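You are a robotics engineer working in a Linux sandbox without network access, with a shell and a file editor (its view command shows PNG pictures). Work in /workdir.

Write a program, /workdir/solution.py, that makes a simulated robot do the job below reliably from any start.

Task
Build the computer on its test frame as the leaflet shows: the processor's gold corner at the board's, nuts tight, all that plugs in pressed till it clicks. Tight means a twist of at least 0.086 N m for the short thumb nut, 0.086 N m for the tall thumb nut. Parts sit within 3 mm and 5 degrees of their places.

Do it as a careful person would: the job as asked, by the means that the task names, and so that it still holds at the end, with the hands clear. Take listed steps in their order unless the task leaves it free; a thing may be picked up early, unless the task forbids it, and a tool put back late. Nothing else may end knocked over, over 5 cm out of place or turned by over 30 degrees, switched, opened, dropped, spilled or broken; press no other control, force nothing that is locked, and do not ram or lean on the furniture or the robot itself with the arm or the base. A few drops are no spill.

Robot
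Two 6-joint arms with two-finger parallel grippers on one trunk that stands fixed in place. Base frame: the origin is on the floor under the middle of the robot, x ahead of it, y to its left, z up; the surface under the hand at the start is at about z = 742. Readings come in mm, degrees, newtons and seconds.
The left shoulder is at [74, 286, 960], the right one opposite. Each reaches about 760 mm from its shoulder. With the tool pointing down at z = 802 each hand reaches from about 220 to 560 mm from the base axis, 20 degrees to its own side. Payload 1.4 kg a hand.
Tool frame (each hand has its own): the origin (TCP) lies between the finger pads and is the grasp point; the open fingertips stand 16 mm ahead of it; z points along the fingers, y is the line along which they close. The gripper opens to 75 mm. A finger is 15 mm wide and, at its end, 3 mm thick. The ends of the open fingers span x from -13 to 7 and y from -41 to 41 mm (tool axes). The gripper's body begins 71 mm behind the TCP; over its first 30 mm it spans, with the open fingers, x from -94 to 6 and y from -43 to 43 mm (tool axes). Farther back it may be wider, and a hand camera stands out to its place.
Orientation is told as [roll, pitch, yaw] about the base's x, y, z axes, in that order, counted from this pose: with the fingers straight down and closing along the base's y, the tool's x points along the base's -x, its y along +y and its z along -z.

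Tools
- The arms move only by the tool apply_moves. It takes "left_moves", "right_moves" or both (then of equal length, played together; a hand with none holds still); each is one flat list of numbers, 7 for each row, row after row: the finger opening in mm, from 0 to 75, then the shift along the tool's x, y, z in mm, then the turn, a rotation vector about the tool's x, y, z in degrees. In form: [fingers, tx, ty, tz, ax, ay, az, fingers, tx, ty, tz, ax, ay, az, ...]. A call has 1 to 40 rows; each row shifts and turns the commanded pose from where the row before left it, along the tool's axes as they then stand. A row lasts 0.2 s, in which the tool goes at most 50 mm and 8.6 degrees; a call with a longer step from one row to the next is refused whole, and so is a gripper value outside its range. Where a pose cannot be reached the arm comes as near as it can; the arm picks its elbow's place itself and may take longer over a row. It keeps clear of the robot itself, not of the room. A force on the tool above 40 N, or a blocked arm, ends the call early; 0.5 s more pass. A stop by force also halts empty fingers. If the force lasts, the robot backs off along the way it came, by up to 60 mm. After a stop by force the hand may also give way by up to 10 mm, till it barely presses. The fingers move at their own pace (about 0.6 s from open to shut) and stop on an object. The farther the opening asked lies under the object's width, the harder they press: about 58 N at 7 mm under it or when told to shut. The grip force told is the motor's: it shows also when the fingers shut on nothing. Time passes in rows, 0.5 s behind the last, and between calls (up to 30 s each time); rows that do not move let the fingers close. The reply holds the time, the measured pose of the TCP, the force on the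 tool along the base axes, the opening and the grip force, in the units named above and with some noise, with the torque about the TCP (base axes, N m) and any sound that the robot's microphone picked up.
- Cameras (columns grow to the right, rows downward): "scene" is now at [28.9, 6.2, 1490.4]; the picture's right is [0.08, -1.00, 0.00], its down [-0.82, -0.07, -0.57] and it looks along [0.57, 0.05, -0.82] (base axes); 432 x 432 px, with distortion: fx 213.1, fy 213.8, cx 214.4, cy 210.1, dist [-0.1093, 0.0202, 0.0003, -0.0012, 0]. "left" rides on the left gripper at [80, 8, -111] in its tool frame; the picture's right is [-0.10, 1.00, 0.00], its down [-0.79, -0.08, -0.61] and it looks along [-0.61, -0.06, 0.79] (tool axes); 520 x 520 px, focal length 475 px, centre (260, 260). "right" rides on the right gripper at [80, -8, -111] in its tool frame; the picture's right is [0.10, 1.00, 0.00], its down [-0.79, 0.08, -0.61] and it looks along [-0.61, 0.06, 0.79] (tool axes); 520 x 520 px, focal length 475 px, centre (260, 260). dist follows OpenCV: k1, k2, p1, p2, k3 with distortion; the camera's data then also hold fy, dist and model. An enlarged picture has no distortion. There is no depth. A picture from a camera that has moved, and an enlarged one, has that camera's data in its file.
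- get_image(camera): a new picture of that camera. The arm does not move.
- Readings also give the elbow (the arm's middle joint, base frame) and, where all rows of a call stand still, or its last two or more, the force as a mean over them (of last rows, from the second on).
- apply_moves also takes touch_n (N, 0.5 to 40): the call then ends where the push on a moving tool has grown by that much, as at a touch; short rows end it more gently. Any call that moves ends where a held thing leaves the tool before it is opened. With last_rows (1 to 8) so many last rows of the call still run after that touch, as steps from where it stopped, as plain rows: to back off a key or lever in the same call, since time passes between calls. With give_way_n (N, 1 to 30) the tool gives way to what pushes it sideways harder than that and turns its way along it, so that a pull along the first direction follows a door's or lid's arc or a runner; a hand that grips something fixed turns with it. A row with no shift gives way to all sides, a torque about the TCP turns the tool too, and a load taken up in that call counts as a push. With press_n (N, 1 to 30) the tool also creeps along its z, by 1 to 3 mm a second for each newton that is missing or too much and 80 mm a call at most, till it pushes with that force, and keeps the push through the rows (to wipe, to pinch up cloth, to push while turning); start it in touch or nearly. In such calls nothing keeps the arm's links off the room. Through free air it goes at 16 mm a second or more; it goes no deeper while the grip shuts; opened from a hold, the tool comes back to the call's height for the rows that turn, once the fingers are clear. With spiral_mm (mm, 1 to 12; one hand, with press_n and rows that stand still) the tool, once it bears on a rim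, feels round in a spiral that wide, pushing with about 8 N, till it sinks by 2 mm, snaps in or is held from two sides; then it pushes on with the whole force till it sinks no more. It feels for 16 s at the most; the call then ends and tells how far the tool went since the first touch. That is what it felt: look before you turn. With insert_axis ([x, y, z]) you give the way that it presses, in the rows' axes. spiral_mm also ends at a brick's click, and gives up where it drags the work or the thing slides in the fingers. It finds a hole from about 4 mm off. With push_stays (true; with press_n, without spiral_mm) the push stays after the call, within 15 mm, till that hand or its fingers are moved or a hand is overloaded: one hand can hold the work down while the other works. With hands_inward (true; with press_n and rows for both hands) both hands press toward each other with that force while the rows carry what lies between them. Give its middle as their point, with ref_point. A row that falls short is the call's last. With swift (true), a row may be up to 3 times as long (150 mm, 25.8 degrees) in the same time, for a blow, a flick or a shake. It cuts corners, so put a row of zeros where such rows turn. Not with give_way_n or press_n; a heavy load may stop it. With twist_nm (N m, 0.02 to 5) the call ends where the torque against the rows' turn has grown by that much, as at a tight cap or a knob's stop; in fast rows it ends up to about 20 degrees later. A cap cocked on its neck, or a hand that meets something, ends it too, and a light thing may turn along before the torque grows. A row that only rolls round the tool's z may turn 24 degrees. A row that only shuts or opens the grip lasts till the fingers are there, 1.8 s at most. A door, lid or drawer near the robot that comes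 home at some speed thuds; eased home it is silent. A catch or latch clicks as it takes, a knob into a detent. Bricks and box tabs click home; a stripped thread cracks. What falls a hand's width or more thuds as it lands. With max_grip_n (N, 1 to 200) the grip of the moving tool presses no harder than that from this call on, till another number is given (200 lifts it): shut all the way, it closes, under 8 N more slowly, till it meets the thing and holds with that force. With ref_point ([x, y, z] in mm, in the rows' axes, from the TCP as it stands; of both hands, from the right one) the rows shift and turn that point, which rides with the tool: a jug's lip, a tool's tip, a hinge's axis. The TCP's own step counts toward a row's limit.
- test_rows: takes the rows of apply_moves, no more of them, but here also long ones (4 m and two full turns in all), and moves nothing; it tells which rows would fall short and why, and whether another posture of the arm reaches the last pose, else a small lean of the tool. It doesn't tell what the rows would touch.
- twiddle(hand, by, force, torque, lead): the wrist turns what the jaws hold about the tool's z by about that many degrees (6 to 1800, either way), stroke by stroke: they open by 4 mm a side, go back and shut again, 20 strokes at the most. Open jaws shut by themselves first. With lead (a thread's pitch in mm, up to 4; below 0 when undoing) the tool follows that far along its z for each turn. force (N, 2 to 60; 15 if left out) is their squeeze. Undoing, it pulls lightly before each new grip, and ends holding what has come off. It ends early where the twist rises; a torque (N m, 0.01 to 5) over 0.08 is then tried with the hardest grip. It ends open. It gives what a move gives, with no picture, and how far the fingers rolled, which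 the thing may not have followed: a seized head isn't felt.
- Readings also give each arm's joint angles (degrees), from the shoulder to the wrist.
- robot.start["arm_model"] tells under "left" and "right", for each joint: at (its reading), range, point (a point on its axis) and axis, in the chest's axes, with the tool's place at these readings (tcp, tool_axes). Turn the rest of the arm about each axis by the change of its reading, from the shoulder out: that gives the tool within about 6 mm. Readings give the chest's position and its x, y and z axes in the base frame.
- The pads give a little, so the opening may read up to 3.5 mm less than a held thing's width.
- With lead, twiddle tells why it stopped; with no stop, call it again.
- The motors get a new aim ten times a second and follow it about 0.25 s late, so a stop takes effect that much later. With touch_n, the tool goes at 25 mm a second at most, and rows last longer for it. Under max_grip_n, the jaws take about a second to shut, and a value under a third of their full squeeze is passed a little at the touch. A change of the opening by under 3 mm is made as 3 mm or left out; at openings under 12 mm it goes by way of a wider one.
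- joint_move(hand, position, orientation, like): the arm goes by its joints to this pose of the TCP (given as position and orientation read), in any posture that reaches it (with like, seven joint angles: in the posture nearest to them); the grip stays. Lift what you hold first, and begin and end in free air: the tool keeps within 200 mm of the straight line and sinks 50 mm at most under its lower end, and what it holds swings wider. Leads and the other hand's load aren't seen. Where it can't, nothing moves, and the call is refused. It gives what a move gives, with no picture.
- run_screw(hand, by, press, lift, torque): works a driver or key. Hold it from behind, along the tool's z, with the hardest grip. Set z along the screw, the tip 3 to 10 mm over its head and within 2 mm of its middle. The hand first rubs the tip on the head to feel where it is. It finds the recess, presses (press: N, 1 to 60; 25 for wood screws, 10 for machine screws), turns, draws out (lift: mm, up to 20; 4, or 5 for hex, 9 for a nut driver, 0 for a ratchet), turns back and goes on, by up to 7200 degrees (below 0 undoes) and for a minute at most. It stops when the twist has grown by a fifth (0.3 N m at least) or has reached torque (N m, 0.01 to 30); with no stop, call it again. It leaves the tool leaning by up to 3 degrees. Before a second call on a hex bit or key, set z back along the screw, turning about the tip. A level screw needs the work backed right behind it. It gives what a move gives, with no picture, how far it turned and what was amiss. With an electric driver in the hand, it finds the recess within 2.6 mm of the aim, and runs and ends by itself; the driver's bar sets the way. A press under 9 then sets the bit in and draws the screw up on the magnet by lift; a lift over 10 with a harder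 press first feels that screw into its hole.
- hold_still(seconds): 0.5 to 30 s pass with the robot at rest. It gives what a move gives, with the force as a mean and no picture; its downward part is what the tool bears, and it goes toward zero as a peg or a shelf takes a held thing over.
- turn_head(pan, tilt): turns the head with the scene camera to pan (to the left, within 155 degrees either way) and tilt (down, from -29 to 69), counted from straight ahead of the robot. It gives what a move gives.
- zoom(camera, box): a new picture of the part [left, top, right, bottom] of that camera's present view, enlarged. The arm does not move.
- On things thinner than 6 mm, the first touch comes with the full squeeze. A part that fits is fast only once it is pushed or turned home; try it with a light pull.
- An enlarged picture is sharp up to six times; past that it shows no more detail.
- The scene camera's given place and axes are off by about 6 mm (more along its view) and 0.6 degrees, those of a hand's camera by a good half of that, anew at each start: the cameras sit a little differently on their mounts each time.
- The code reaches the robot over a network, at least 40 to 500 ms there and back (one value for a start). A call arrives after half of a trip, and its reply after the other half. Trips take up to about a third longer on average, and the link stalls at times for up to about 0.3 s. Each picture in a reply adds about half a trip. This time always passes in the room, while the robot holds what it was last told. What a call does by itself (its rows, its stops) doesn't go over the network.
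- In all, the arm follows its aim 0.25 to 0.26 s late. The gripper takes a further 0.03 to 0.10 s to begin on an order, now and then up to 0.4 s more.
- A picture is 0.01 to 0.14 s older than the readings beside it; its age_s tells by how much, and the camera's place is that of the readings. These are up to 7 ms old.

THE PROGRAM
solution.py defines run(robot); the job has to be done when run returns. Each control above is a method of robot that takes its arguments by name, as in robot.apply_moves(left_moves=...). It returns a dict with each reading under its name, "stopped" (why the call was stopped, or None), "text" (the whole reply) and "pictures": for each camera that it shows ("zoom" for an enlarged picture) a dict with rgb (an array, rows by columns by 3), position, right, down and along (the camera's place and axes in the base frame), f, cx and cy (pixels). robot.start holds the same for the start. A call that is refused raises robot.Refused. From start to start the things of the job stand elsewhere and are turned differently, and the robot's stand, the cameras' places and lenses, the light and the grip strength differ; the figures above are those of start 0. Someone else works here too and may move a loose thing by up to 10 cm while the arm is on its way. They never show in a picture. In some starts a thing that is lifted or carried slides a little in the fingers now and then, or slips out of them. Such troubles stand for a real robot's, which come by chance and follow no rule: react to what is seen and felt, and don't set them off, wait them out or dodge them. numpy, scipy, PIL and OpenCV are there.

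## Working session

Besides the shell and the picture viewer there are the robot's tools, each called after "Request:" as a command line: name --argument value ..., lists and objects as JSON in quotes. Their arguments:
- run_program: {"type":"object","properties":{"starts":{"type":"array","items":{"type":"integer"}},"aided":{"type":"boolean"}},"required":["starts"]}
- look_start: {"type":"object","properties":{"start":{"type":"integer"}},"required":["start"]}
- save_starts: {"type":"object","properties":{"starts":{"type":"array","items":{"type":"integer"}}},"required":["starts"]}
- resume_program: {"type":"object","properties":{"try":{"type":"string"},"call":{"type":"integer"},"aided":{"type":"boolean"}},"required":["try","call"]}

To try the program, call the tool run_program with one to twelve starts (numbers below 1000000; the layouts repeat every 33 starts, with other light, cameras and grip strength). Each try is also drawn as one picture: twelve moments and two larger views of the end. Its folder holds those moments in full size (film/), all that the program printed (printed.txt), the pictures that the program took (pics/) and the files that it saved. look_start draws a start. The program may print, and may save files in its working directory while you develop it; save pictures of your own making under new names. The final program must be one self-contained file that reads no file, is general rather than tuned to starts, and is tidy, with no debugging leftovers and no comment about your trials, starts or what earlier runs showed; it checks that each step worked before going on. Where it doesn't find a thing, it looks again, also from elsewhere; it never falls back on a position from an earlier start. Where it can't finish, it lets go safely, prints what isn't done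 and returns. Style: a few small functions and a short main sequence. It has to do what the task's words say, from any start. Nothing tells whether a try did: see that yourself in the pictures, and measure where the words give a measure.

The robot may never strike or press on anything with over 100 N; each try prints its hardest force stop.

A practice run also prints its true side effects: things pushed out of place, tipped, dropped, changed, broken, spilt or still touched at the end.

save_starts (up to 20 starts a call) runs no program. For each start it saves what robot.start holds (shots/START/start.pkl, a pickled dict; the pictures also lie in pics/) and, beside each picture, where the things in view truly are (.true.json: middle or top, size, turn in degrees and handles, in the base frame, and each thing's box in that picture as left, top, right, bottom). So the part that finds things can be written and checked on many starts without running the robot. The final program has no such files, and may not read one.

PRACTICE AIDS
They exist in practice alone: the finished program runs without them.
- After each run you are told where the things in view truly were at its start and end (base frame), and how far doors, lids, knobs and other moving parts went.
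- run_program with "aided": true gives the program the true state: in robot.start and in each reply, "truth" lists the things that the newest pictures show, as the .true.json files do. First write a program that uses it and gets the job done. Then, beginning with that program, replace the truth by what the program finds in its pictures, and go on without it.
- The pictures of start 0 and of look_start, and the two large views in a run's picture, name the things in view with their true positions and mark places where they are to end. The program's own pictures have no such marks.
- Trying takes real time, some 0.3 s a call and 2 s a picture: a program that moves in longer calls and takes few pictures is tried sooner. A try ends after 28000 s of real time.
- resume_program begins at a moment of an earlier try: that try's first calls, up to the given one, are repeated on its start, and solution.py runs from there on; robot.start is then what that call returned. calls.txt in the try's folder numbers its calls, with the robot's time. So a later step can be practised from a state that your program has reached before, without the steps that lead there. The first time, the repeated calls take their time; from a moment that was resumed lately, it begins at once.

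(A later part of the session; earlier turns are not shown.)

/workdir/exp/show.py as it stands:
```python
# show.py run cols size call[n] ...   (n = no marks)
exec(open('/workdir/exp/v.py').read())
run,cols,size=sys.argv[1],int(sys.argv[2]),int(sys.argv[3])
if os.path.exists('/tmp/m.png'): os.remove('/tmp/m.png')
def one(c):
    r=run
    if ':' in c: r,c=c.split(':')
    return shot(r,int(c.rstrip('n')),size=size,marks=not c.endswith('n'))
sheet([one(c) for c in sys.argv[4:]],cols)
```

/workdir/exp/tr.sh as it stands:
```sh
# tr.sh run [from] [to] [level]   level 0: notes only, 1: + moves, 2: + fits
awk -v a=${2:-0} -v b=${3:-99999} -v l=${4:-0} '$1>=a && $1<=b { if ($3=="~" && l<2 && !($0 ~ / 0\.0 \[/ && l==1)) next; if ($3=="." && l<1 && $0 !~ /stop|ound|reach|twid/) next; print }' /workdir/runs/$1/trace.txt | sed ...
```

Request:
run_program --starts '[70,78,81,82,83,69,73,68]' --aided true

```text
start 70: the program ran to its end; ended at 2259 s after 1103 calls; force stops 0; side effects: none; picture: runs/038_start70/film.png
truly, at the start (base frame, mm): test frame middle [582.0, 9.0, 758.0], turned -86.0 degrees; main board middle [636.0, 289.0, 779.0], turned -90.0 degrees; processor middle [405.0, 235.0, 758.0], turned 0.0 degrees; finned cooler middle [372.0, -214.0, 765.0], turned 169.0 degrees; power supply middle [561.0, -352.0, 788.0], turned -90.0 degrees; short thumb nut middle [346.0, 404.0, 750.0], turned 168.0 degrees; tall thumb nut middle [511.0, 365.0, 769.0], turned -90.0 degrees; memory module middle [546.0, -190.0, 766.0], turned -90.0 degrees; solid state drive middle [691.0, -190.0, 798.0], turned -90.0 degrees; aerial middle [706.0, -295.0, 802.0], turned -90.0 degrees; short thumb nut middle [322.0, 272.0, 750.0], turned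 -63.0 degrees; tall thumb nut middle [492.0, 292.0, 755.0], turned -11.0 degrees; memory module middle [546.0, -232.0, 766.0], turned -90.0 degrees; solid state drive middle [691.0, -235.0, 798.0], turned -90.0 degrees; aerial middle [706.0, -350.0, 802.0], turned -90.0 degrees; graphics card middle [546.0, -280.0, 782.0], turned -90.0 degrees
truly, at the end (base frame, mm): test frame middle [439.0, 19.0, 758.0], turned -85.0 degrees; main board middle [440.0, 60.0, 779.0], turned -85.0 degrees; finned cooler middle [428.0, 47.0, 789.0], turned -85.0 degrees; power supply middle [453.0, -107.0, 790.0], turned -86.0 degrees; short thumb nut middle [367.0, 8.0, 774.0], turned 35.0 degrees; tall thumb nut middle [473.0, 51.0, 795.0], turned 2.0 degrees; memory module middle [424.0, 105.0, 783.0], turned -86.0 degrees; solid state drive middle [491.0, -53.0, 800.0], turned -85.0 degrees; aerial middle [527.0, 171.0, 816.0], turned 18.0 degrees; tall thumb nut middle [384.0, 44.0, 795.0], turned 146.0 degrees; memory module middle [433.0, -13.0, 783.0], turned -86.0 degrees; solid state drive middle [408.0, -60.0, 800.0], turned -86.0 degrees; aerial middle [549.0, -115.0, 816.0], turned -25.0 degrees; graphics card middle [425.0, 144.0, 799.0], turned -85.0 degrees; cooler fan middle [428.0, 47.0, 807.0], turned 94.0 degrees; beeper middle [485.0, 17.0, 774.0], turned 104.0 degrees

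start 78: the program ran to its end; ended at 2480 s after 1105 calls; force stops 0; side effects: none; picture: runs/038_start78/film.png
truly, at the start (base frame, mm): test frame middle [484.0, 10.0, 758.0], turned 0.0 degrees; main board middle [569.0, 239.0, 779.0], turned -91.0 degrees; processor middle [338.0, 189.0, 758.0], turned -1.0 degrees; finned cooler middle [281.0, -229.0, 759.0], turned -3.0 degrees; power supply middle [523.0, -371.0, 788.0], turned 102.0 degrees; tall thumb nut middle [425.0, 358.0, 748.0], turned -89.0 degrees; memory module middle [495.0, -222.0, 766.0], turned -91.0 degrees; solid state drive middle [640.0, -225.0, 798.0], turned -91.0 degrees; aerial middle [653.0, -331.0, 802.0], turned -91.0 degrees; tall thumb nut middle [418.0, 204.0, 755.0], turned -66.0 degrees; memory module middle [495.0, -264.0, 766.0], turned -91.0 degrees; solid state drive middle [639.0, -270.0, 798.0], turned -91.0 degrees; aerial middle [652.0, -386.0, 802.0], turned -91.0 degrees; graphics card middle [494.0, -312.0, 782.0], turned -91.0 degrees; cooler fan middle [458.0, -150.0, 749.0], turned 92.0 degrees; wireless card middle [391.0, 253.0, 763.0], turned -91.0 degrees
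truly, at the end (base frame, mm): test frame middle [423.0, -52.0, 758.0], turned 9.0 degrees; main board middle [382.0, -52.0, 779.0], turned 9.0 degrees; finned cooler middle [395.0, -63.0, 789.0], turned 8.0 degrees; power supply middle [547.0, -29.0, 790.0], turned -172.0 degrees; short thumb nut middle [439.0, -122.0, 774.0], turned -88.0 degrees; tall thumb nut middle [403.0, -107.0, 795.0], turned 137.0 degrees; memory module middle [339.0, -71.0, 783.0], turned 9.0 degrees; solid state drive middle [491.0, 6.0, 800.0], turned 8.0 degrees; aerial middle [265.0, 25.0, 816.0], turned 8.0 degrees; memory module middle [455.0, -54.0, 783.0], turned 9.0 degrees; solid state drive middle [504.0, -77.0, 800.0], turned 9.0 degrees; aerial middle [548.0, 68.0, 816.0], turned -82.0 degrees; graphics card middle [300.0, -73.0, 799.0], turned 9.0 degrees; cooler fan middle [395.0, -63.0, 807.0], turned 99.0 degrees; orange box middle [470.0, 497.0, 758.0], turned -90.0 degrees

start 81: the program ran to its end; ended at 2211 s after 1151 calls; force stops 0; side effects: none; picture: runs/038_start81/film.png
truly, at the start (base frame, mm): test frame middle [508.0, 56.0, 758.0], turned -8.0 degrees; main board middle [584.0, 315.0, 779.0], turned -90.0 degrees; processor middle [354.0, 259.0, 758.0], turned 0.0 degrees; finned cooler middle [337.0, -238.0, 765.0], turned 0.0 degrees; power supply middle [496.0, -360.0, 788.0], turned -81.0 degrees; tall thumb nut middle [433.0, 385.0, 755.0], turned 97.0 degrees; memory module middle [475.0, -192.0, 766.0], turned -90.0 degrees; solid state drive middle [620.0, -193.0, 798.0], turned -90.0 degrees; aerial middle [635.0, -298.0, 802.0], turned -90.0 degrees; tall thumb nut middle [451.0, 310.0, 755.0], turned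 136.0 degrees; memory module middle [475.0, -234.0, 766.0], turned -90.0 degrees; solid state drive middle [620.0, -238.0, 798.0], turned -90.0 degrees; graphics card middle [475.0, -281.0, 782.0], turned -90.0 degrees; cooler fan middle [288.0, -97.0, 749.0], turned 78.0 degrees; beeper middle [302.0, 163.0, 748.0], turned -90.0 degrees; boot stick middle [462.0, 260.0, 773.0], turned -90.0 degrees
truly, at the end (base frame, mm): test frame middle [420.0, -45.0, 758.0], turned 1.0 degrees; main board middle [381.0, -40.0, 779.0], turned 1.0 degrees; finned cooler middle [392.0, -53.0, 789.0], turned 1.0 degrees; power supply middle [546.0, -38.0, 790.0], turned 1.0 degrees; short thumb nut middle [427.0, -117.0, 774.0], turned 171.0 degrees; tall thumb nut middle [394.0, -97.0, 795.0], turned 174.0 degrees; memory module middle [335.0, -53.0, 783.0], turned 1.0 degrees; solid state drive middle [495.0, 4.0, 800.0], turned 0.0 degrees; aerial middle [273.0, 52.0, 816.0], turned 46.0 degrees; tall thumb nut middle [392.0, -7.0, 795.0], turned 72.0 degrees; memory module middle [453.0, -51.0, 783.0], turned 1.0 degrees; solid state drive middle [497.0, -80.0, 800.0], turned 1.0 degrees; aerial middle [560.0, 58.0, 816.0], turned -104.0 degrees; graphics card middle [296.0, -50.0, 799.0], turned 1.0 degrees; cooler fan middle [392.0, -53.0, 807.0], turned 91.0 degrees; boot stick middle [522.0, -140.0, 775.0], turned -178.0 degrees

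start 82: the program ran to its end; ended at 2879 s after 1278 calls; force stops 0; side effects: none; picture: runs/038_start82/film.png
truly, at the start (base frame, mm): test frame middle [435.0, 15.0, 758.0], turned 160.0 degrees; main board middle [510.0, 302.0, 779.0], turned -90.0 degrees; processor middle [280.0, 247.0, 758.0], turned 0.0 degrees; finned cooler middle [283.0, -257.0, 765.0], turned -106.0 degrees; power supply middle [440.0, -354.0, 788.0], turned -90.0 degrees; short thumb nut middle [231.0, 356.0, 750.0], turned 99.0 degrees; tall thumb nut middle [422.0, 425.0, 748.0], turned 44.0 degrees; memory module middle [425.0, -192.0, 766.0], turned -90.0 degrees; solid state drive middle [570.0, -193.0, 798.0], turned -90.0 degrees; aerial middle [585.0, -298.0, 802.0], turned -90.0 degrees; short thumb nut middle [234.0, 310.0, 750.0], turned 126.0 degrees; tall thumb nut middle [377.0, 287.0, 754.0], turned -168.0 degrees; memory module middle [425.0, -234.0, 766.0], turned -90.0 degrees; solid state drive middle [570.0, -238.0, 798.0], turned -90.0 degrees; graphics card middle [425.0, -281.0, 782.0], turned -90.0 degrees; cooler fan middle [290.0, -348.0, 755.0], turned -90.0 degrees
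truly, at the end (base frame, mm): test frame middle [391.0, -2.0, 758.0], turned 157.0 degrees; main board middle [425.0, -22.0, 779.0], turned 158.0 degrees; finned cooler middle [419.0, -7.0, 789.0], turned 158.0 degrees; power supply middle [272.0, 41.0, 790.0], turned -22.0 degrees; tall thumb nut middle [436.0, 35.0, 795.0], turned 17.0 degrees; memory module middle [472.0, -28.0, 783.0], turned -22.0 degrees; solid state drive middle [303.0, -16.0, 800.0], turned -22.0 degrees; aerial middle [487.0, -150.0, 816.0], turned -82.0 degrees; short thumb nut middle [414.0, 66.0, 774.0], turned 49.0 degrees; tall thumb nut middle [402.0, -48.0, 795.0], turned 116.0 degrees; memory module middle [363.0, 17.0, 783.0], turned -22.0 degrees; solid state drive middle [335.0, 61.0, 800.0], turned -22.0 degrees; aerial middle [221.0, -40.0, 816.0], turned 37.0 degrees; graphics card middle [506.0, -47.0, 799.0], turned 158.0 degrees; cooler fan middle [419.0, -7.0, 807.0], turned 68.0 degrees; clock cell middle [471.0, 39.0, 774.0], turned 157.0 degrees

start 83: the program ran to its end; ended at 2386 s after 1243 calls; force stops 0; side effects: none; picture: runs/038_start83/film.png
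truly, at the start (base frame, mm): test frame middle [570.0, 65.0, 758.0], turned -92.0 degrees; main board middle [610.0, 352.0, 779.0], turned -90.0 degrees; processor middle [380.0, 297.0, 758.0], turned 0.0 degrees; finned cooler middle [385.0, -304.0, 765.0], turned 86.0 degrees; power supply middle [540.0, -304.0, 788.0], turned -90.0 degrees; short thumb nut middle [327.0, 467.0, 750.0], turned -71.0 degrees; tall thumb nut middle [468.0, 457.0, 752.0], turned 90.0 degrees; memory module middle [525.0, -142.0, 766.0], turned -90.0 degrees; solid state drive middle [670.0, -143.0, 798.0], turned -90.0 degrees; aerial middle [685.0, -248.0, 802.0], turned -90.0 degrees; tall thumb nut middle [493.0, 353.0, 754.0], turned 100.0 degrees; memory module middle [525.0, -184.0, 766.0], turned -90.0 degrees; solid state drive middle [670.0, -188.0, 798.0], turned -90.0 degrees; aerial middle [685.0, -303.0, 802.0], turned -90.0 degrees; graphics card middle [525.0, -231.0, 782.0], turned -90.0 degrees; cooler fan middle [378.0, -23.0, 749.0], turned -136.0 degrees
truly, at the end (base frame, mm): test frame middle [428.0, 90.0, 758.0], turned -90.0 degrees; main board middle [432.0, 131.0, 779.0], turned -90.0 degrees; finned cooler middle [420.0, 118.0, 789.0], turned 90.0 degrees; power supply middle [433.0, -36.0, 790.0], turned -90.0 degrees; tall thumb nut middle [376.0, 119.0, 795.0], turned 1.0 degrees; memory module middle [420.0, 177.0, 783.0], turned -90.0 degrees; solid state drive middle [476.0, 14.0, 800.0], turned -89.0 degrees; aerial middle [528.0, 235.0, 816.0], turned 31.0 degrees; tall thumb nut middle [466.0, 119.0, 795.0], turned 59.0 degrees; memory module middle [421.0, 59.0, 783.0], turned -90.0 degrees; solid state drive middle [392.0, 14.0,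 800.0], turned -90.0 degrees; aerial middle [529.0, -52.0, 816.0], turned -15.0 degrees; graphics card middle [424.0, 215.0, 799.0], turned -90.0 degrees; cooler fan middle [420.0, 118.0, 807.0], turned -89.0 degrees; beeper middle [475.0, 85.0, 774.0], turned 29.0 degrees; boot stick middle [331.0, -10.0, 775.0], turned 90.0 degrees

start 69: the program ran to its end; ended at 2068 s after 1118 calls; force stops 0; side effects: none; picture: runs/038_start69/film.png
truly, at the start (base frame, mm): test frame middle [549.0, -93.0, 758.0], turned -86.0 degrees; main board middle [569.0, 205.0, 779.0], turned -95.0 degrees; processor middle [335.0, 171.0, 758.0], turned -5.0 degrees; finned cooler middle [305.0, -438.0, 765.0], turned 37.0 degrees; power supply middle [490.0, -454.0, 788.0], turned -90.0 degrees; short thumb nut middle [267.0, 270.0, 750.0], turned 123.0 degrees; tall thumb nut middle [362.0, 288.0, 755.0], turned -106.0 degrees; memory module middle [475.0, -292.0, 766.0], turned -90.0 degrees; solid state drive middle [620.0, -293.0, 798.0], turned -90.0 degrees; aerial middle [635.0, -398.0, 802.0], turned -90.0 degrees; short thumb nut middle [273.0, 151.0, 750.0], turned -135.0 degrees; tall thumb nut middle [401.0, 194.0, 755.0], turned 92.0 degrees; memory module middle [475.0, -334.0, 766.0], turned -90.0 degrees; solid state drive middle [620.0, -338.0, 798.0], turned -90.0 degrees; graphics card middle [475.0, -381.0, 782.0], turned -90.0 degrees; cooler fan middle [340.0, -113.0, 749.0], turned -163.0 degrees
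truly, at the end (base frame, mm): test frame middle [384.0, -57.0, 758.0], turned -84.0 degrees; main board middle [385.0, -17.0, 779.0], turned -84.0 degrees; finned cooler middle [375.0, -30.0, 789.0], turned 96.0 degrees; power supply middle [402.0, -182.0, 790.0], turned -84.0 degrees; tall thumb nut middle [419.0, -26.0, 795.0], turned -68.0 degrees; memory module middle [368.0, 27.0, 783.0], turned -84.0 degrees; solid state drive middle [439.0, -128.0, 800.0], turned -84.0 degrees; aerial middle [468.0, 98.0, 816.0], turned -24.0 degrees; tall thumb nut middle [330.0, -35.0, 795.0], turned -18.0 degrees; memory module middle [381.0, -90.0, 783.0], turned -84.0 degrees; solid state drive middle [355.0, -137.0, 800.0], turned -84.0 degrees; aerial middle [498.0, -188.0, 816.0], turned -10.0 degrees; graphics card middle [368.0, 66.0, 799.0], turned -83.0 degrees; cooler fan middle [375.0, -30.0, 807.0], turned -84.0 degrees; wireless card middle [423.0, 9.0, 779.0], turned -83.0 degrees; beeper middle [432.0, -59.0, 774.0], turned -20.0 degrees

start 73: the program ran to its end; ended at 2167 s after 1106 calls; force stops 0; side effects: none; picture: runs/038_start73/film.png
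truly, at the start (base frame, mm): test frame middle [552.0, 3.0, 758.0], turned -90.0 degrees; main board middle [576.0, 278.0, 779.0], turned -91.0 degrees; processor middle [346.0, 227.0, 758.0], turned -1.0 degrees; finned cooler middle [316.0, -231.0, 765.0], turned 175.0 degrees; power supply middle [485.0, -353.0, 788.0], turned -91.0 degrees; short thumb nut middle [266.0, 381.0, 750.0], turned -144.0 degrees; tall thumb nut middle [402.0, 392.0, 753.0], turned 104.0 degrees; memory module middle [472.0, -192.0, 766.0], turned -91.0 degrees; solid state drive middle [617.0, -194.0, 798.0], turned -91.0 degrees; aerial middle [631.0, -299.0, 802.0], turned -91.0 degrees; tall thumb nut middle [467.0, 325.0, 754.0], turned -172.0 degrees; memory module middle [472.0, -234.0, 766.0], turned -91.0 degrees; solid state drive middle [617.0, -239.0, 798.0], turned -91.0 degrees; aerial middle [630.0, -354.0, 802.0], turned -91.0 degrees; graphics card middle [471.0, -281.0, 782.0], turned -91.0 degrees; cooler fan middle [335.0, -346.0, 755.0], turned -91.0 degrees
truly, at the end (base frame, mm): test frame middle [385.0, 17.0, 758.0], turned -88.0 degrees; main board middle [388.0, 57.0, 779.0], turned -88.0 degrees; finned cooler middle [376.0, 44.0, 789.0], turned -88.0 degrees; power supply middle [393.0, -110.0, 790.0], turned -88.0 degrees; memory module middle [375.0, 103.0, 783.0], turned -88.0 degrees; solid state drive middle [434.0, -58.0, 800.0], turned -88.0 degrees; aerial middle [481.0, 164.0, 816.0], turned 31.0 degrees; tall thumb nut middle [421.0, 46.0, 795.0], turned -154.0 degrees; memory module middle [378.0, -15.0, 783.0], turned -88.0 degrees; solid state drive middle [350.0, -61.0, 800.0], turned -88.0 degrees; aerial middle [489.0, -122.0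, 816.0], turned -13.0 degrees; graphics card middle [378.0, 142.0, 799.0], turned -89.0 degrees; cooler fan middle [376.0, 44.0, 807.0], turned -89.0 degrees; beeper middle [431.0, 13.0, 774.0], turned 37.0 degrees; boot stick middle [291.0, -87.0, 775.0], turned 92.0 degrees; orange box middle [470.0, 547.0, 758.0], turned -90.0 degrees

start 68: the program ran to its end; ended at 3926 s after 2052 calls; force stops 0; side effects: none; picture: runs/038_start68/film.png
truly, at the start (base frame, mm): test frame middle [429.0, 19.0, 758.0], turned 83.0 degrees; main board middle [428.0, 312.0, 779.0], turned -91.0 degrees; processor middle [197.0, 261.0, 758.0], turned -1.0 degrees; finned cooler middle [207.0, -175.0, 765.0], turned -46.0 degrees; power supply middle [390.0, -354.0, 788.0], turned -90.0 degrees; tall thumb nut middle [304.0, 390.0, 769.0], turned -91.0 degrees; memory module middle [375.0, -192.0, 766.0], turned -90.0 degrees; solid state drive middle [520.0, -193.0, 798.0], turned -90.0 degrees; aerial middle [535.0, -298.0, 802.0], turned -90.0 degrees; tall thumb nut middle [305.0, 309.0, 755.0], turned -177.0 degrees; memory module middle [375.0, -234.0, 766.0], turned -90.0 degrees; solid state drive middle [520.0, -238.0, 798.0], turned -90.0 degrees; graphics card middle [375.0, -281.0, 782.0], turned -90.0 degrees; cooler fan middle [188.0, -359.0, 754.0], turned -103.0 degrees; boot stick middle [305.0, 260.0, 773.0], turned -91.0 degrees; board holder middle [343.0, 314.0, 752.0], turned -91.0 degrees
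truly, at the end (base frame, mm): test frame middle [379.0, 19.0, 758.0], turned 83.0 degrees; main board middle [368.0, -19.0, 779.0], turned 83.0 degrees; finned cooler middle [382.0, -9.0, 789.0], turned -98.0 degrees; power supply middle [391.0, 144.0, 790.0], turned -98.0 degrees; short thumb nut middle [285.0, -85.0, 774.0], turned 72.0 degrees; tall thumb nut middle [337.0, -3.0, 795.0], turned 107.0 degrees; memory module middle [374.0, -66.0, 783.0], turned -98.0 degrees; solid state drive middle [342.0, 101.0, 800.0], turned -97.0 degrees; aerial middle [261.0, -112.0, 816.0], turned 158.0 degrees; tall thumb nut middle [426.0, -15.0, 795.0], turned 61.0 degrees; memory module middle [389.0, 51.0, 783.0], turned -98.0 degrees; solid state drive middle [425.0, 90.0, 800.0], turned -98.0 degrees; aerial middle [298.0, 173.0, 816.0], turned -22.0 degrees; graphics card middle [247.0, -322.0, 755.0], turned -2.0 degrees; cooler fan middle [382.0, -9.0, 807.0], turned -98.0 degrees; orange box middle [370.0, 547.0, 758.0], turned -90.0 degrees
13 the graphics card did not go into its seat
```

```bash
cd /workdir; python exp/sum.py 038_start70 038_start78 038_start81 038_start82 038_start83 038_start69 038_start73 038_start68
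```

```text
038_start70 start | 0:main@83 l. | 1:sn@115 l. | 2:sn@206 lr... | 3:proc@316 l. | 4:beep@345 lr.<snap> | 5:wire@400 l.<snap> | 6:coin@428 l.<snap>. | 7:memo@465 r.<snap> | 8:memo@497 r.<snap> | 9:finn@528 r.... | 10:tn@576 l.. | 11:tn@675 l... | 12:cool@782 r..<snap> | 13:grap@820 r.<snap> | 14:powe@850 r. | 15:soli@888 r.<snap> | 16:soli@916 r...<snap> | 17:boot@953 l.<snap> | 18:aeri@986 rrl.<snap> | 19:aeri@1061 r..<snap> | 20:chec@1098 | 20:end@1103 

038_start78 start | 0:main@83 l.. | 1:sn@114 lr. | 2:sn@226 lr.... | 3:proc@341 l. | 4:beep@371 lr.<snap> | 5:wire@426 l.<snap> | 6:coin@454 l..<snap> | 7:memo@488 r.<snap> | 8:memo@519 r MISS@529 r.<snap> | 9:finn@579 r. | 10:tn@614 l.. | 11:tn@708 l. | 12:cool@803 r.<snap> | 13:grap@838 r.<snap> | 14:powe@873 r. | 15:soli@911 r.<snap> | 16:soli@938 r.<snap> | 17:boot@968 llr.<snap> | 18:aeri@1040 r..<snap> | 19:aeri@1072 r.<snap> | 20:chec@1100 | 20:end@1105 

038_start81 start | 0:main@113 l. | 1:sn@143 lr. | 2:sn@253 ll.... | 3:proc@381 l. | 4:beep@409 lr..<snap> | 5:wire@471 l..<snap> | 6:coin@504 l.<snap> | 7:memo@533 r.<snap> | 8:memo@564 r.<snap> | 9:finn@595 r. | 10:tn@629 lr. | 11:tn@737 l. | 12:cool@828 r...<snap> | 13:grap@878 r.<snap> | 14:powe@910 r. | 15:soli@952 r.<snap> | 16:soli@983 r.<snap> | 17:boot@1013 llr.<snap> | 18:aeri@1087 r.<snap> | 19:aeri@1118 r<snap>. | 20:chec@1146 | 20:end@1151 

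038_start82 start the left hand has lost its bea@36 the left hand has lost its bea@63 | 0:main@113 l...... | 1:sn@184 lr.. | 2:sn@304 ll.. | 3:proc@428 l... | 4:beep@463 lr MISS@497 llr.<snap> | 5:wire@561 l.<snap> | 6:coin@590 l.<snap> | 7:memo@621 r.<snap> | 8:memo@653 r.<snap> | 9:finn@684 r. | 10:tn@719 l..... | 11:tn@828 l. | 12:cool@935 r..<snap> | 13:grap@976 rllr.<snap> | 14:powe@1071 r. | 15:soli@1112 r.<snap> | 16:soli@1142 r.<snap> | 17:boot@1174 l.<snap> | 18:aeri@1204 r..<snap> | 19:aeri@1242 r.<snap> | 20:chec@1272 | 20:end@1278 

038_start83 start | 0:main@112 l. | 1:sn@143 l the short thumb nut is not as @154 ll. | 2:sn@282 l. | 3:proc@379 l. | 4:beep@407 lr..<snap> | 5:wire@463 l.<snap> | 6:coin@491 l....<snap> | 7:memo@553 r.<snap> | 8:memo@586 r.<snap> | 9:finn@619 r. | 10:tn@653 l. | 11:tn@746 lr.. | 12:cool@859 l.<snap> | 13:grap@898 rlrl.<snap> | 14:powe@991 r. | 15:soli@1029 r.<snap> | 16:soli@1062 r.<snap> | 17:boot@1095 l.<snap> | 18:aeri@1126 rrl.<snap> | 19:aeri@1206 r.<snap> | 20:chec@1238 | 20:end@1243 

038_start69 start | 0:main@83 l. | 1:sn@114 lr.... | 2:sn@249 lr. | 3:proc@356 l. | 4:beep@386 lr.<snap> | 5:wire@442 l.<snap> | 6:coin@473 l..<snap> | 7:memo@505 r.<snap> | 8:memo@537 r.<snap> | 9:finn@566 r the finned cooler has slipped @583 r. | 10:tn@631 lr. | 11:tn@742 lr. | 12:cool@850 r..<snap> | 13:grap@888 r.<snap> | 14:powe@920 r. | 15:soli@957 r.<snap> | 16:soli@987 r.<snap> | 17:boot@1016 l.<snap> | 18:aeri@1046 r.<snap> | 19:aeri@1080 r.<snap> | 20:chec@1112 | 20:end@1118 

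038_start73 start | 0:main@59 l..... | 1:sn@104 ll. | 2:sn@218 ll. | 3:proc@338 l.. | 4:beep@370 lr..<snap> | 5:wire@428 l.<snap> | 6:coin@457 l.<snap> | 7:memo@488 r the memory module has slipped @499 r.<snap> | 8:memo@549 r.<snap> | 9:finn@582 r. | 10:tn@618 lr. | 11:tn@732 l.... | 12:cool@840 r.<snap> | 13:grap@876 r.<snap> | 14:powe@907 r. | 15:soli@945 r.<snap> | 16:soli@976 r.<snap> | 17:boot@1006 l..<snap> | 18:aeri@1039 r.<snap> | 19:aeri@1072 r.<snap> | 20:chec@1101 | 20:end@1106 

038_start68 start | 0:main@56 l. | 1:sn@85 llr.. | 2:sn@227 lr... | 3:proc@396 ll. | 4:beep@451 rl the beeper is not as it was@462 lr..<snap> | 5:wire@537 l.<snap> | 6:coin@568 l....... the coin cell has turned in th@638 l.<snap> | 7:memo@660 r.<snap> | 8:memo@691 r.<snap> | 9:finn@720 r. | 10:tn@755 l. | 11:tn@848 l.... | 12:cool@966 rr...<snap> | 13:grap@1056 rlllr......... NOGO@1305 r......... NOGO@1433 r......... NOGO@1548 r......... NOGO@1686 r......... NOGO@1820 | 14:powe@1849 r... | 15:soli@1893 r.<snap> | 16:soli@1925 r.<snap> | 17:boot@1954 l...<snap> | 18:aeri@1991 r.<snap> | 19:aeri@2023 r<snap>. | 20:chec@2046 | 20:end@2052 
```

```bash
cd /workdir; W=200 bash exp/tr.sh 038_start68 1056 1310 0 | grep -v "twin" | head -130
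```

```text
1056 t2162 STEP 13 graphics card
1056 t2162 STATE 13
1056 t2162 way [('right', (14.5), array([-6.3, 0 , 52.3]), 0), ('left', (56.6), array([-22.3, -35.6, 38.3]), 90)] 12.93 [438 347.5 749.6]
1066 t2191 grasp off [0.1 -0.7 -1.1 -0.1 0 0]
1081 t2215 pass off [0.4 -0.1 -0.6 0.1 0.2 -0]
1099 t2248 way [('left', (56.6), array([-21.2, 39.9, 38.3]), 35)] 14.37 [195.5 -295 749.3]
1108 t2277 grasp off [0.9 0.5 -0.1 0.1 -0.3 0]
1126 t2322 shove 1.63 25
1146 t2366 way [('left', (56.6), array([-21.1, 38.2, 38.3]), 31), ('right', (14.5), array([-6.3, -1.2, 52.2]), 91)] 6.47 [365 -95 764.5]
1160 t2399 landed [0.1 -0.8 -0.7 -0.3 -0.3 0.1]
1160 t2399 grasp off [0.1 -0.8 -0.7 -0.3 -0.3 0.1]
1175 t2422 pass off [-0.9 0.7 0.6 -0.3 0.1 -0.2]
1181 t2442 watcher 2.52 [7 317.5 205.7]
1185 t2451 off [2.5 2.1 25.2 0.4 -0.8 -0.3]
1188 t2455 off [-0.9 0.1 13.8 -0.8 2.3 0.4]
1191 t2462 pecked [-2.9 -0.2 -1 -0.2 0.5 -0.1] [0 0]
1193 t2462 off [-0.6 1.8 -2.5 0.2 -0.3 -0.3]
1194 t2466 pressed 6 [1.5 -1 -0.4] [-0.7 0.8 3.7]
1195 t2467 pressed 11 [1.7 -1.5 -1.1] [-3.2 -0.4 7.6]
1196 t2469 pressed 16 [1.9 -1.9 -1.6] [1.1 1.3 11.9]
1197 t2470 pressed 21 [2 -2.2 -2.3] [-3.1 -0.8 16.3]
1198 t2472 pressed 26 [1.9 -2.4 -2.8] [-1.8 0.4 20.8]
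1199 t2473 pressed 31 [1.7 -2.8 -3.7] [-0.2 0.9 25.2]
1202 t2475 off [0.6 0.8 -2.5 -0.1 -1.1 -0.5]
1203 t2480 pecked [-3.3 -0.8 -1.8 0.2 0.8 -0] [0 -0.3]
1205 t2480 off [-2.5 -2 -2.8 0.1 0.1 -0.1]
1206 t2484 pressed 6 [1.8 -1 -1.2] [0.9 0.6 2.7]
1207 t2485 pressed 11 [2.6 -1.5 -1.6] [0.8 0.3 7.4]
1208 t2486 pressed 16 [2.4 -1.7 -2] [1.8 0.5 11]
1209 t2488 pressed 21 [2.7 -2.2 -2.9] [0.9 0.8 16.5]
1210 t2490 pressed 26 [2.8 -2.4 -3.4] [1.7 0.8 20.8]
1211 t2491 pressed 31 [2.1 -1.7 -3.8] [0 0.4 25.4]
1214 t2492 off [-2.5 -2.1 -2.9 0.1 -0.2 -0.2]
1215 t2497 pecked [-2.1 -1.5 -0.7 -0.4 0.6 -0.3] [0.8 0.9]
1217 t2497 off [-2.2 -2.3 -1.3 -0.5 0.4 -0.4]
1218 t2501 pressed 6 [1.9 -1.1 -1.6] [1 0.4 2.4]
1219 t2502 pressed 11 [2.4 -1.3 -2.1] [2.8 1.5 8.1]
1220 t2504 pressed 16 [1.5 -1 -3.2] [0.6 -0.7 11.9]
1221 t2505 pressed 21 [2 -1.6 -3.8] [0.6 -0.2 16.2]
1222 t2507 pressed 26 [2.3 -1.8 -4.3] [-0.8 -0.2 20.5]
1223 t2508 pressed 31 [2.3 -2.6 -4.9] [0.5 -0.2 25.7]
1226 t2510 off [-2.7 -2.3 -2.9 0.1 0.4 -1.1]
1229 t2514 off [1.6 -0.5 11.1 0 -0.2 -0.2]
1230 t2518 pecked [-1.2 0.4 0.3 -0.2 1 -0.1] [2.1 1.4]
1232 t2518 off [-0.5 1.2 0.3 0 0.9 -0.2]
1233 t2522 pressed 6 [2 -0.7 -3.4] [0 -0.5 2.2]
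1234 t2523 pressed 11 [2 -0.4 -4.3] [-1.8 -1.6 8.5]
1235 t2525 pressed 16 [2.3 -1.3 -5] [-0.8 -1.3 12]
1236 t2526 pressed 21 [3 -2 -5.4] [0.7 1.3 16.5]
1237 t2528 pressed 26 [2.7 -2 -6] [-0.4 0 19.8]
1238 t2529 pressed 31 [2.5 -2.6 -6.6] [1.2 0.4 25.8]
1241 t2531 off [-0.4 1 -3.1 0.2 1 -0.8]
1242 t2536 pecked [0 1.1 0.1 0.2 0.4 -0] [2.5 1.5]
1244 t2536 off [0.3 1.9 -0.1 0.1 0.6 -0.1]
1245 t2539 pressed 6 [2.3 -1.9 -3] [2.7 1.2 2.2]
1246 t2541 pressed 11 [2.3 -1.4 -3.3] [9.2 2.8 7.3]
1247 t2543 pressed 16 [2 -2.2 -4.3] [-2.8 -2.7 10.3]
1248 t2544 pressed 21 [2.5 -2.6 -4.8] [-1.5 -1.2 14.8]
1249 t2546 pressed 26 [2.6 -2.7 -5] [0.2 1.5 20.1]
1250 t2547 pressed 31 [2.8 -3.5 -5.9] [-0.8 0 25.5]
1253 t2549 off [-1.1 1.1 -3 0.1 1.1 -0.7]
1254 t2554 pecked [0.5 2.5 0.1 0.2 0.6 0.1] [2.3 0.9]
1256 t2554 off [1.5 1.2 0.3 -0.1 0.7 0]
1257 t2558 pressed 6 [1.6 -0.7 -3.2] [6.1 3.3 2.4]
1258 t2559 pressed 11 [2.1 -2.4 -4.3] [0 0.4 6.7]
1259 t2561 pressed 16 [2.5 -2.6 -5] [4.4 3.4 11.6]
1260 t2562 pressed 21 [1.8 -1.9 -5.3] [0.6 -1.5 15.7]
1261 t2564 pressed 26 [2.3 -2.5 -5.9] [4.3 1.5 20.4]
1262 t2565 pressed 31 [2.6 -2.8 -6.9] [-0.5 0 24.3]
1265 t2567 off [-0.1 0.9 -3.1 0.1 1 -0.2]
1268 t2571 off [3.2 -1.1 14.2 -0.6 0.2 -0.2]
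1270 t2576 pecked [-1.1 1.3 -1.4 0.2 1.1 0] [2.5 0]
1272 t2576 off [0 2.3 -1.3 0.5 0.9 -0.1]
1273 t2580 pressed 6 [1.2 -0.8 -1.9] [-2.1 -0.9 2.8]
1274 t2582 pressed 11 [1.6 -0.7 -2.6] [-2.3 -0.8 6.2]
1275 t2583 pressed 16 [2.5 -1.9 -3.3] [-1.9 -0.4 11.2]
1276 t2585 pressed 21 [1.7 -0.7 -3.5] [6.5 3.6 15.5]
1277 t2586 pressed 26 [2.7 -2.3 -4.2] [1.5 1 21.2]
1278 t2588 pressed 31 [2.4 -2 -4.7] [0.6 0.5 26.2]
1281 t2589 off [-0.4 1.8 -3.2 0.1 1.4 -0.4]
1282 t2594 pecked [0.3 1.9 -0.3 0.4 0.6 -0] [2.4 0.1]
1284 t2594 off [0.4 2.2 -0.2 0.4 0.8 -0.1]
1285 t2598 pressed 6 [2.5 -0.3 -3.2] [0.9 0.5 2.8]
1286 t2600 pressed 11 [2.5 -0.4 -3.7] [-2.2 -0.8 6.2]
1287 t2601 pressed 16 [3.2 -0.9 -4.4] [0.7 2.1 12.4]
1288 t2603 pressed 21 [3.2 -1.5 -4.6] [0.9 0.6 16.5]
1289 t2604 pressed 26 [3.3 -1.6 -5] [2.2 2.5 20.4]
1290 t2606 pressed 31 [2.6 -1.8 -6] [2.7 1.2 25.3]
1293 t2607 off [0.9 1.2 -3.1 0.2 0.9 -0.7]
1294 t2612 pecked [-1.3 0.7 -0.2 0.4 0.6 0.1] [1.6 -1.3]
1296 t2612 off [-1 0.7 -0.6 0.3 0.6 -0]
1297 t2616 pressed 6 [1.2 -1.4 -2.9] [-5.1 -3.6 3]
1298 t2618 pressed 11 [2.9 -2.1 -3.3] [3.4 1.8 6.5]
1299 t2619 pressed 16 [2.4 -1.9 -4.1] [2.5 0.8 11.6]
1300 t2621 pressed 21 [2.9 -2.6 -4.7] [0.4 0.6 16.1]
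1301 t2622 pressed 26 [2.9 -2.8 -5.3] [0.6 0.3 21.2]
1302 t2624 pressed 31 [1.2 -2.6 -6] [1.6 1.3 24.3]
1305 t2625 off [-2.4 -0.4 -3.1 0.2 1.3 -0.6]
1305 t2625 TROUBLE the graphics card did not go into its seat
1307 t2630 way [('right', (15.1), array([-6.1, -3.6, 55.2]), 4)] 0.56 [364.7 -95.2 764.3]
1310 t2641 watcher 3.3 [10.4 286.6 246.8]
```

```bash
cd /workdir; python exp/show.py 038_start68 3 440 1184 1185 1192 1193n 1192n 1143
```

```text
(no output)
```

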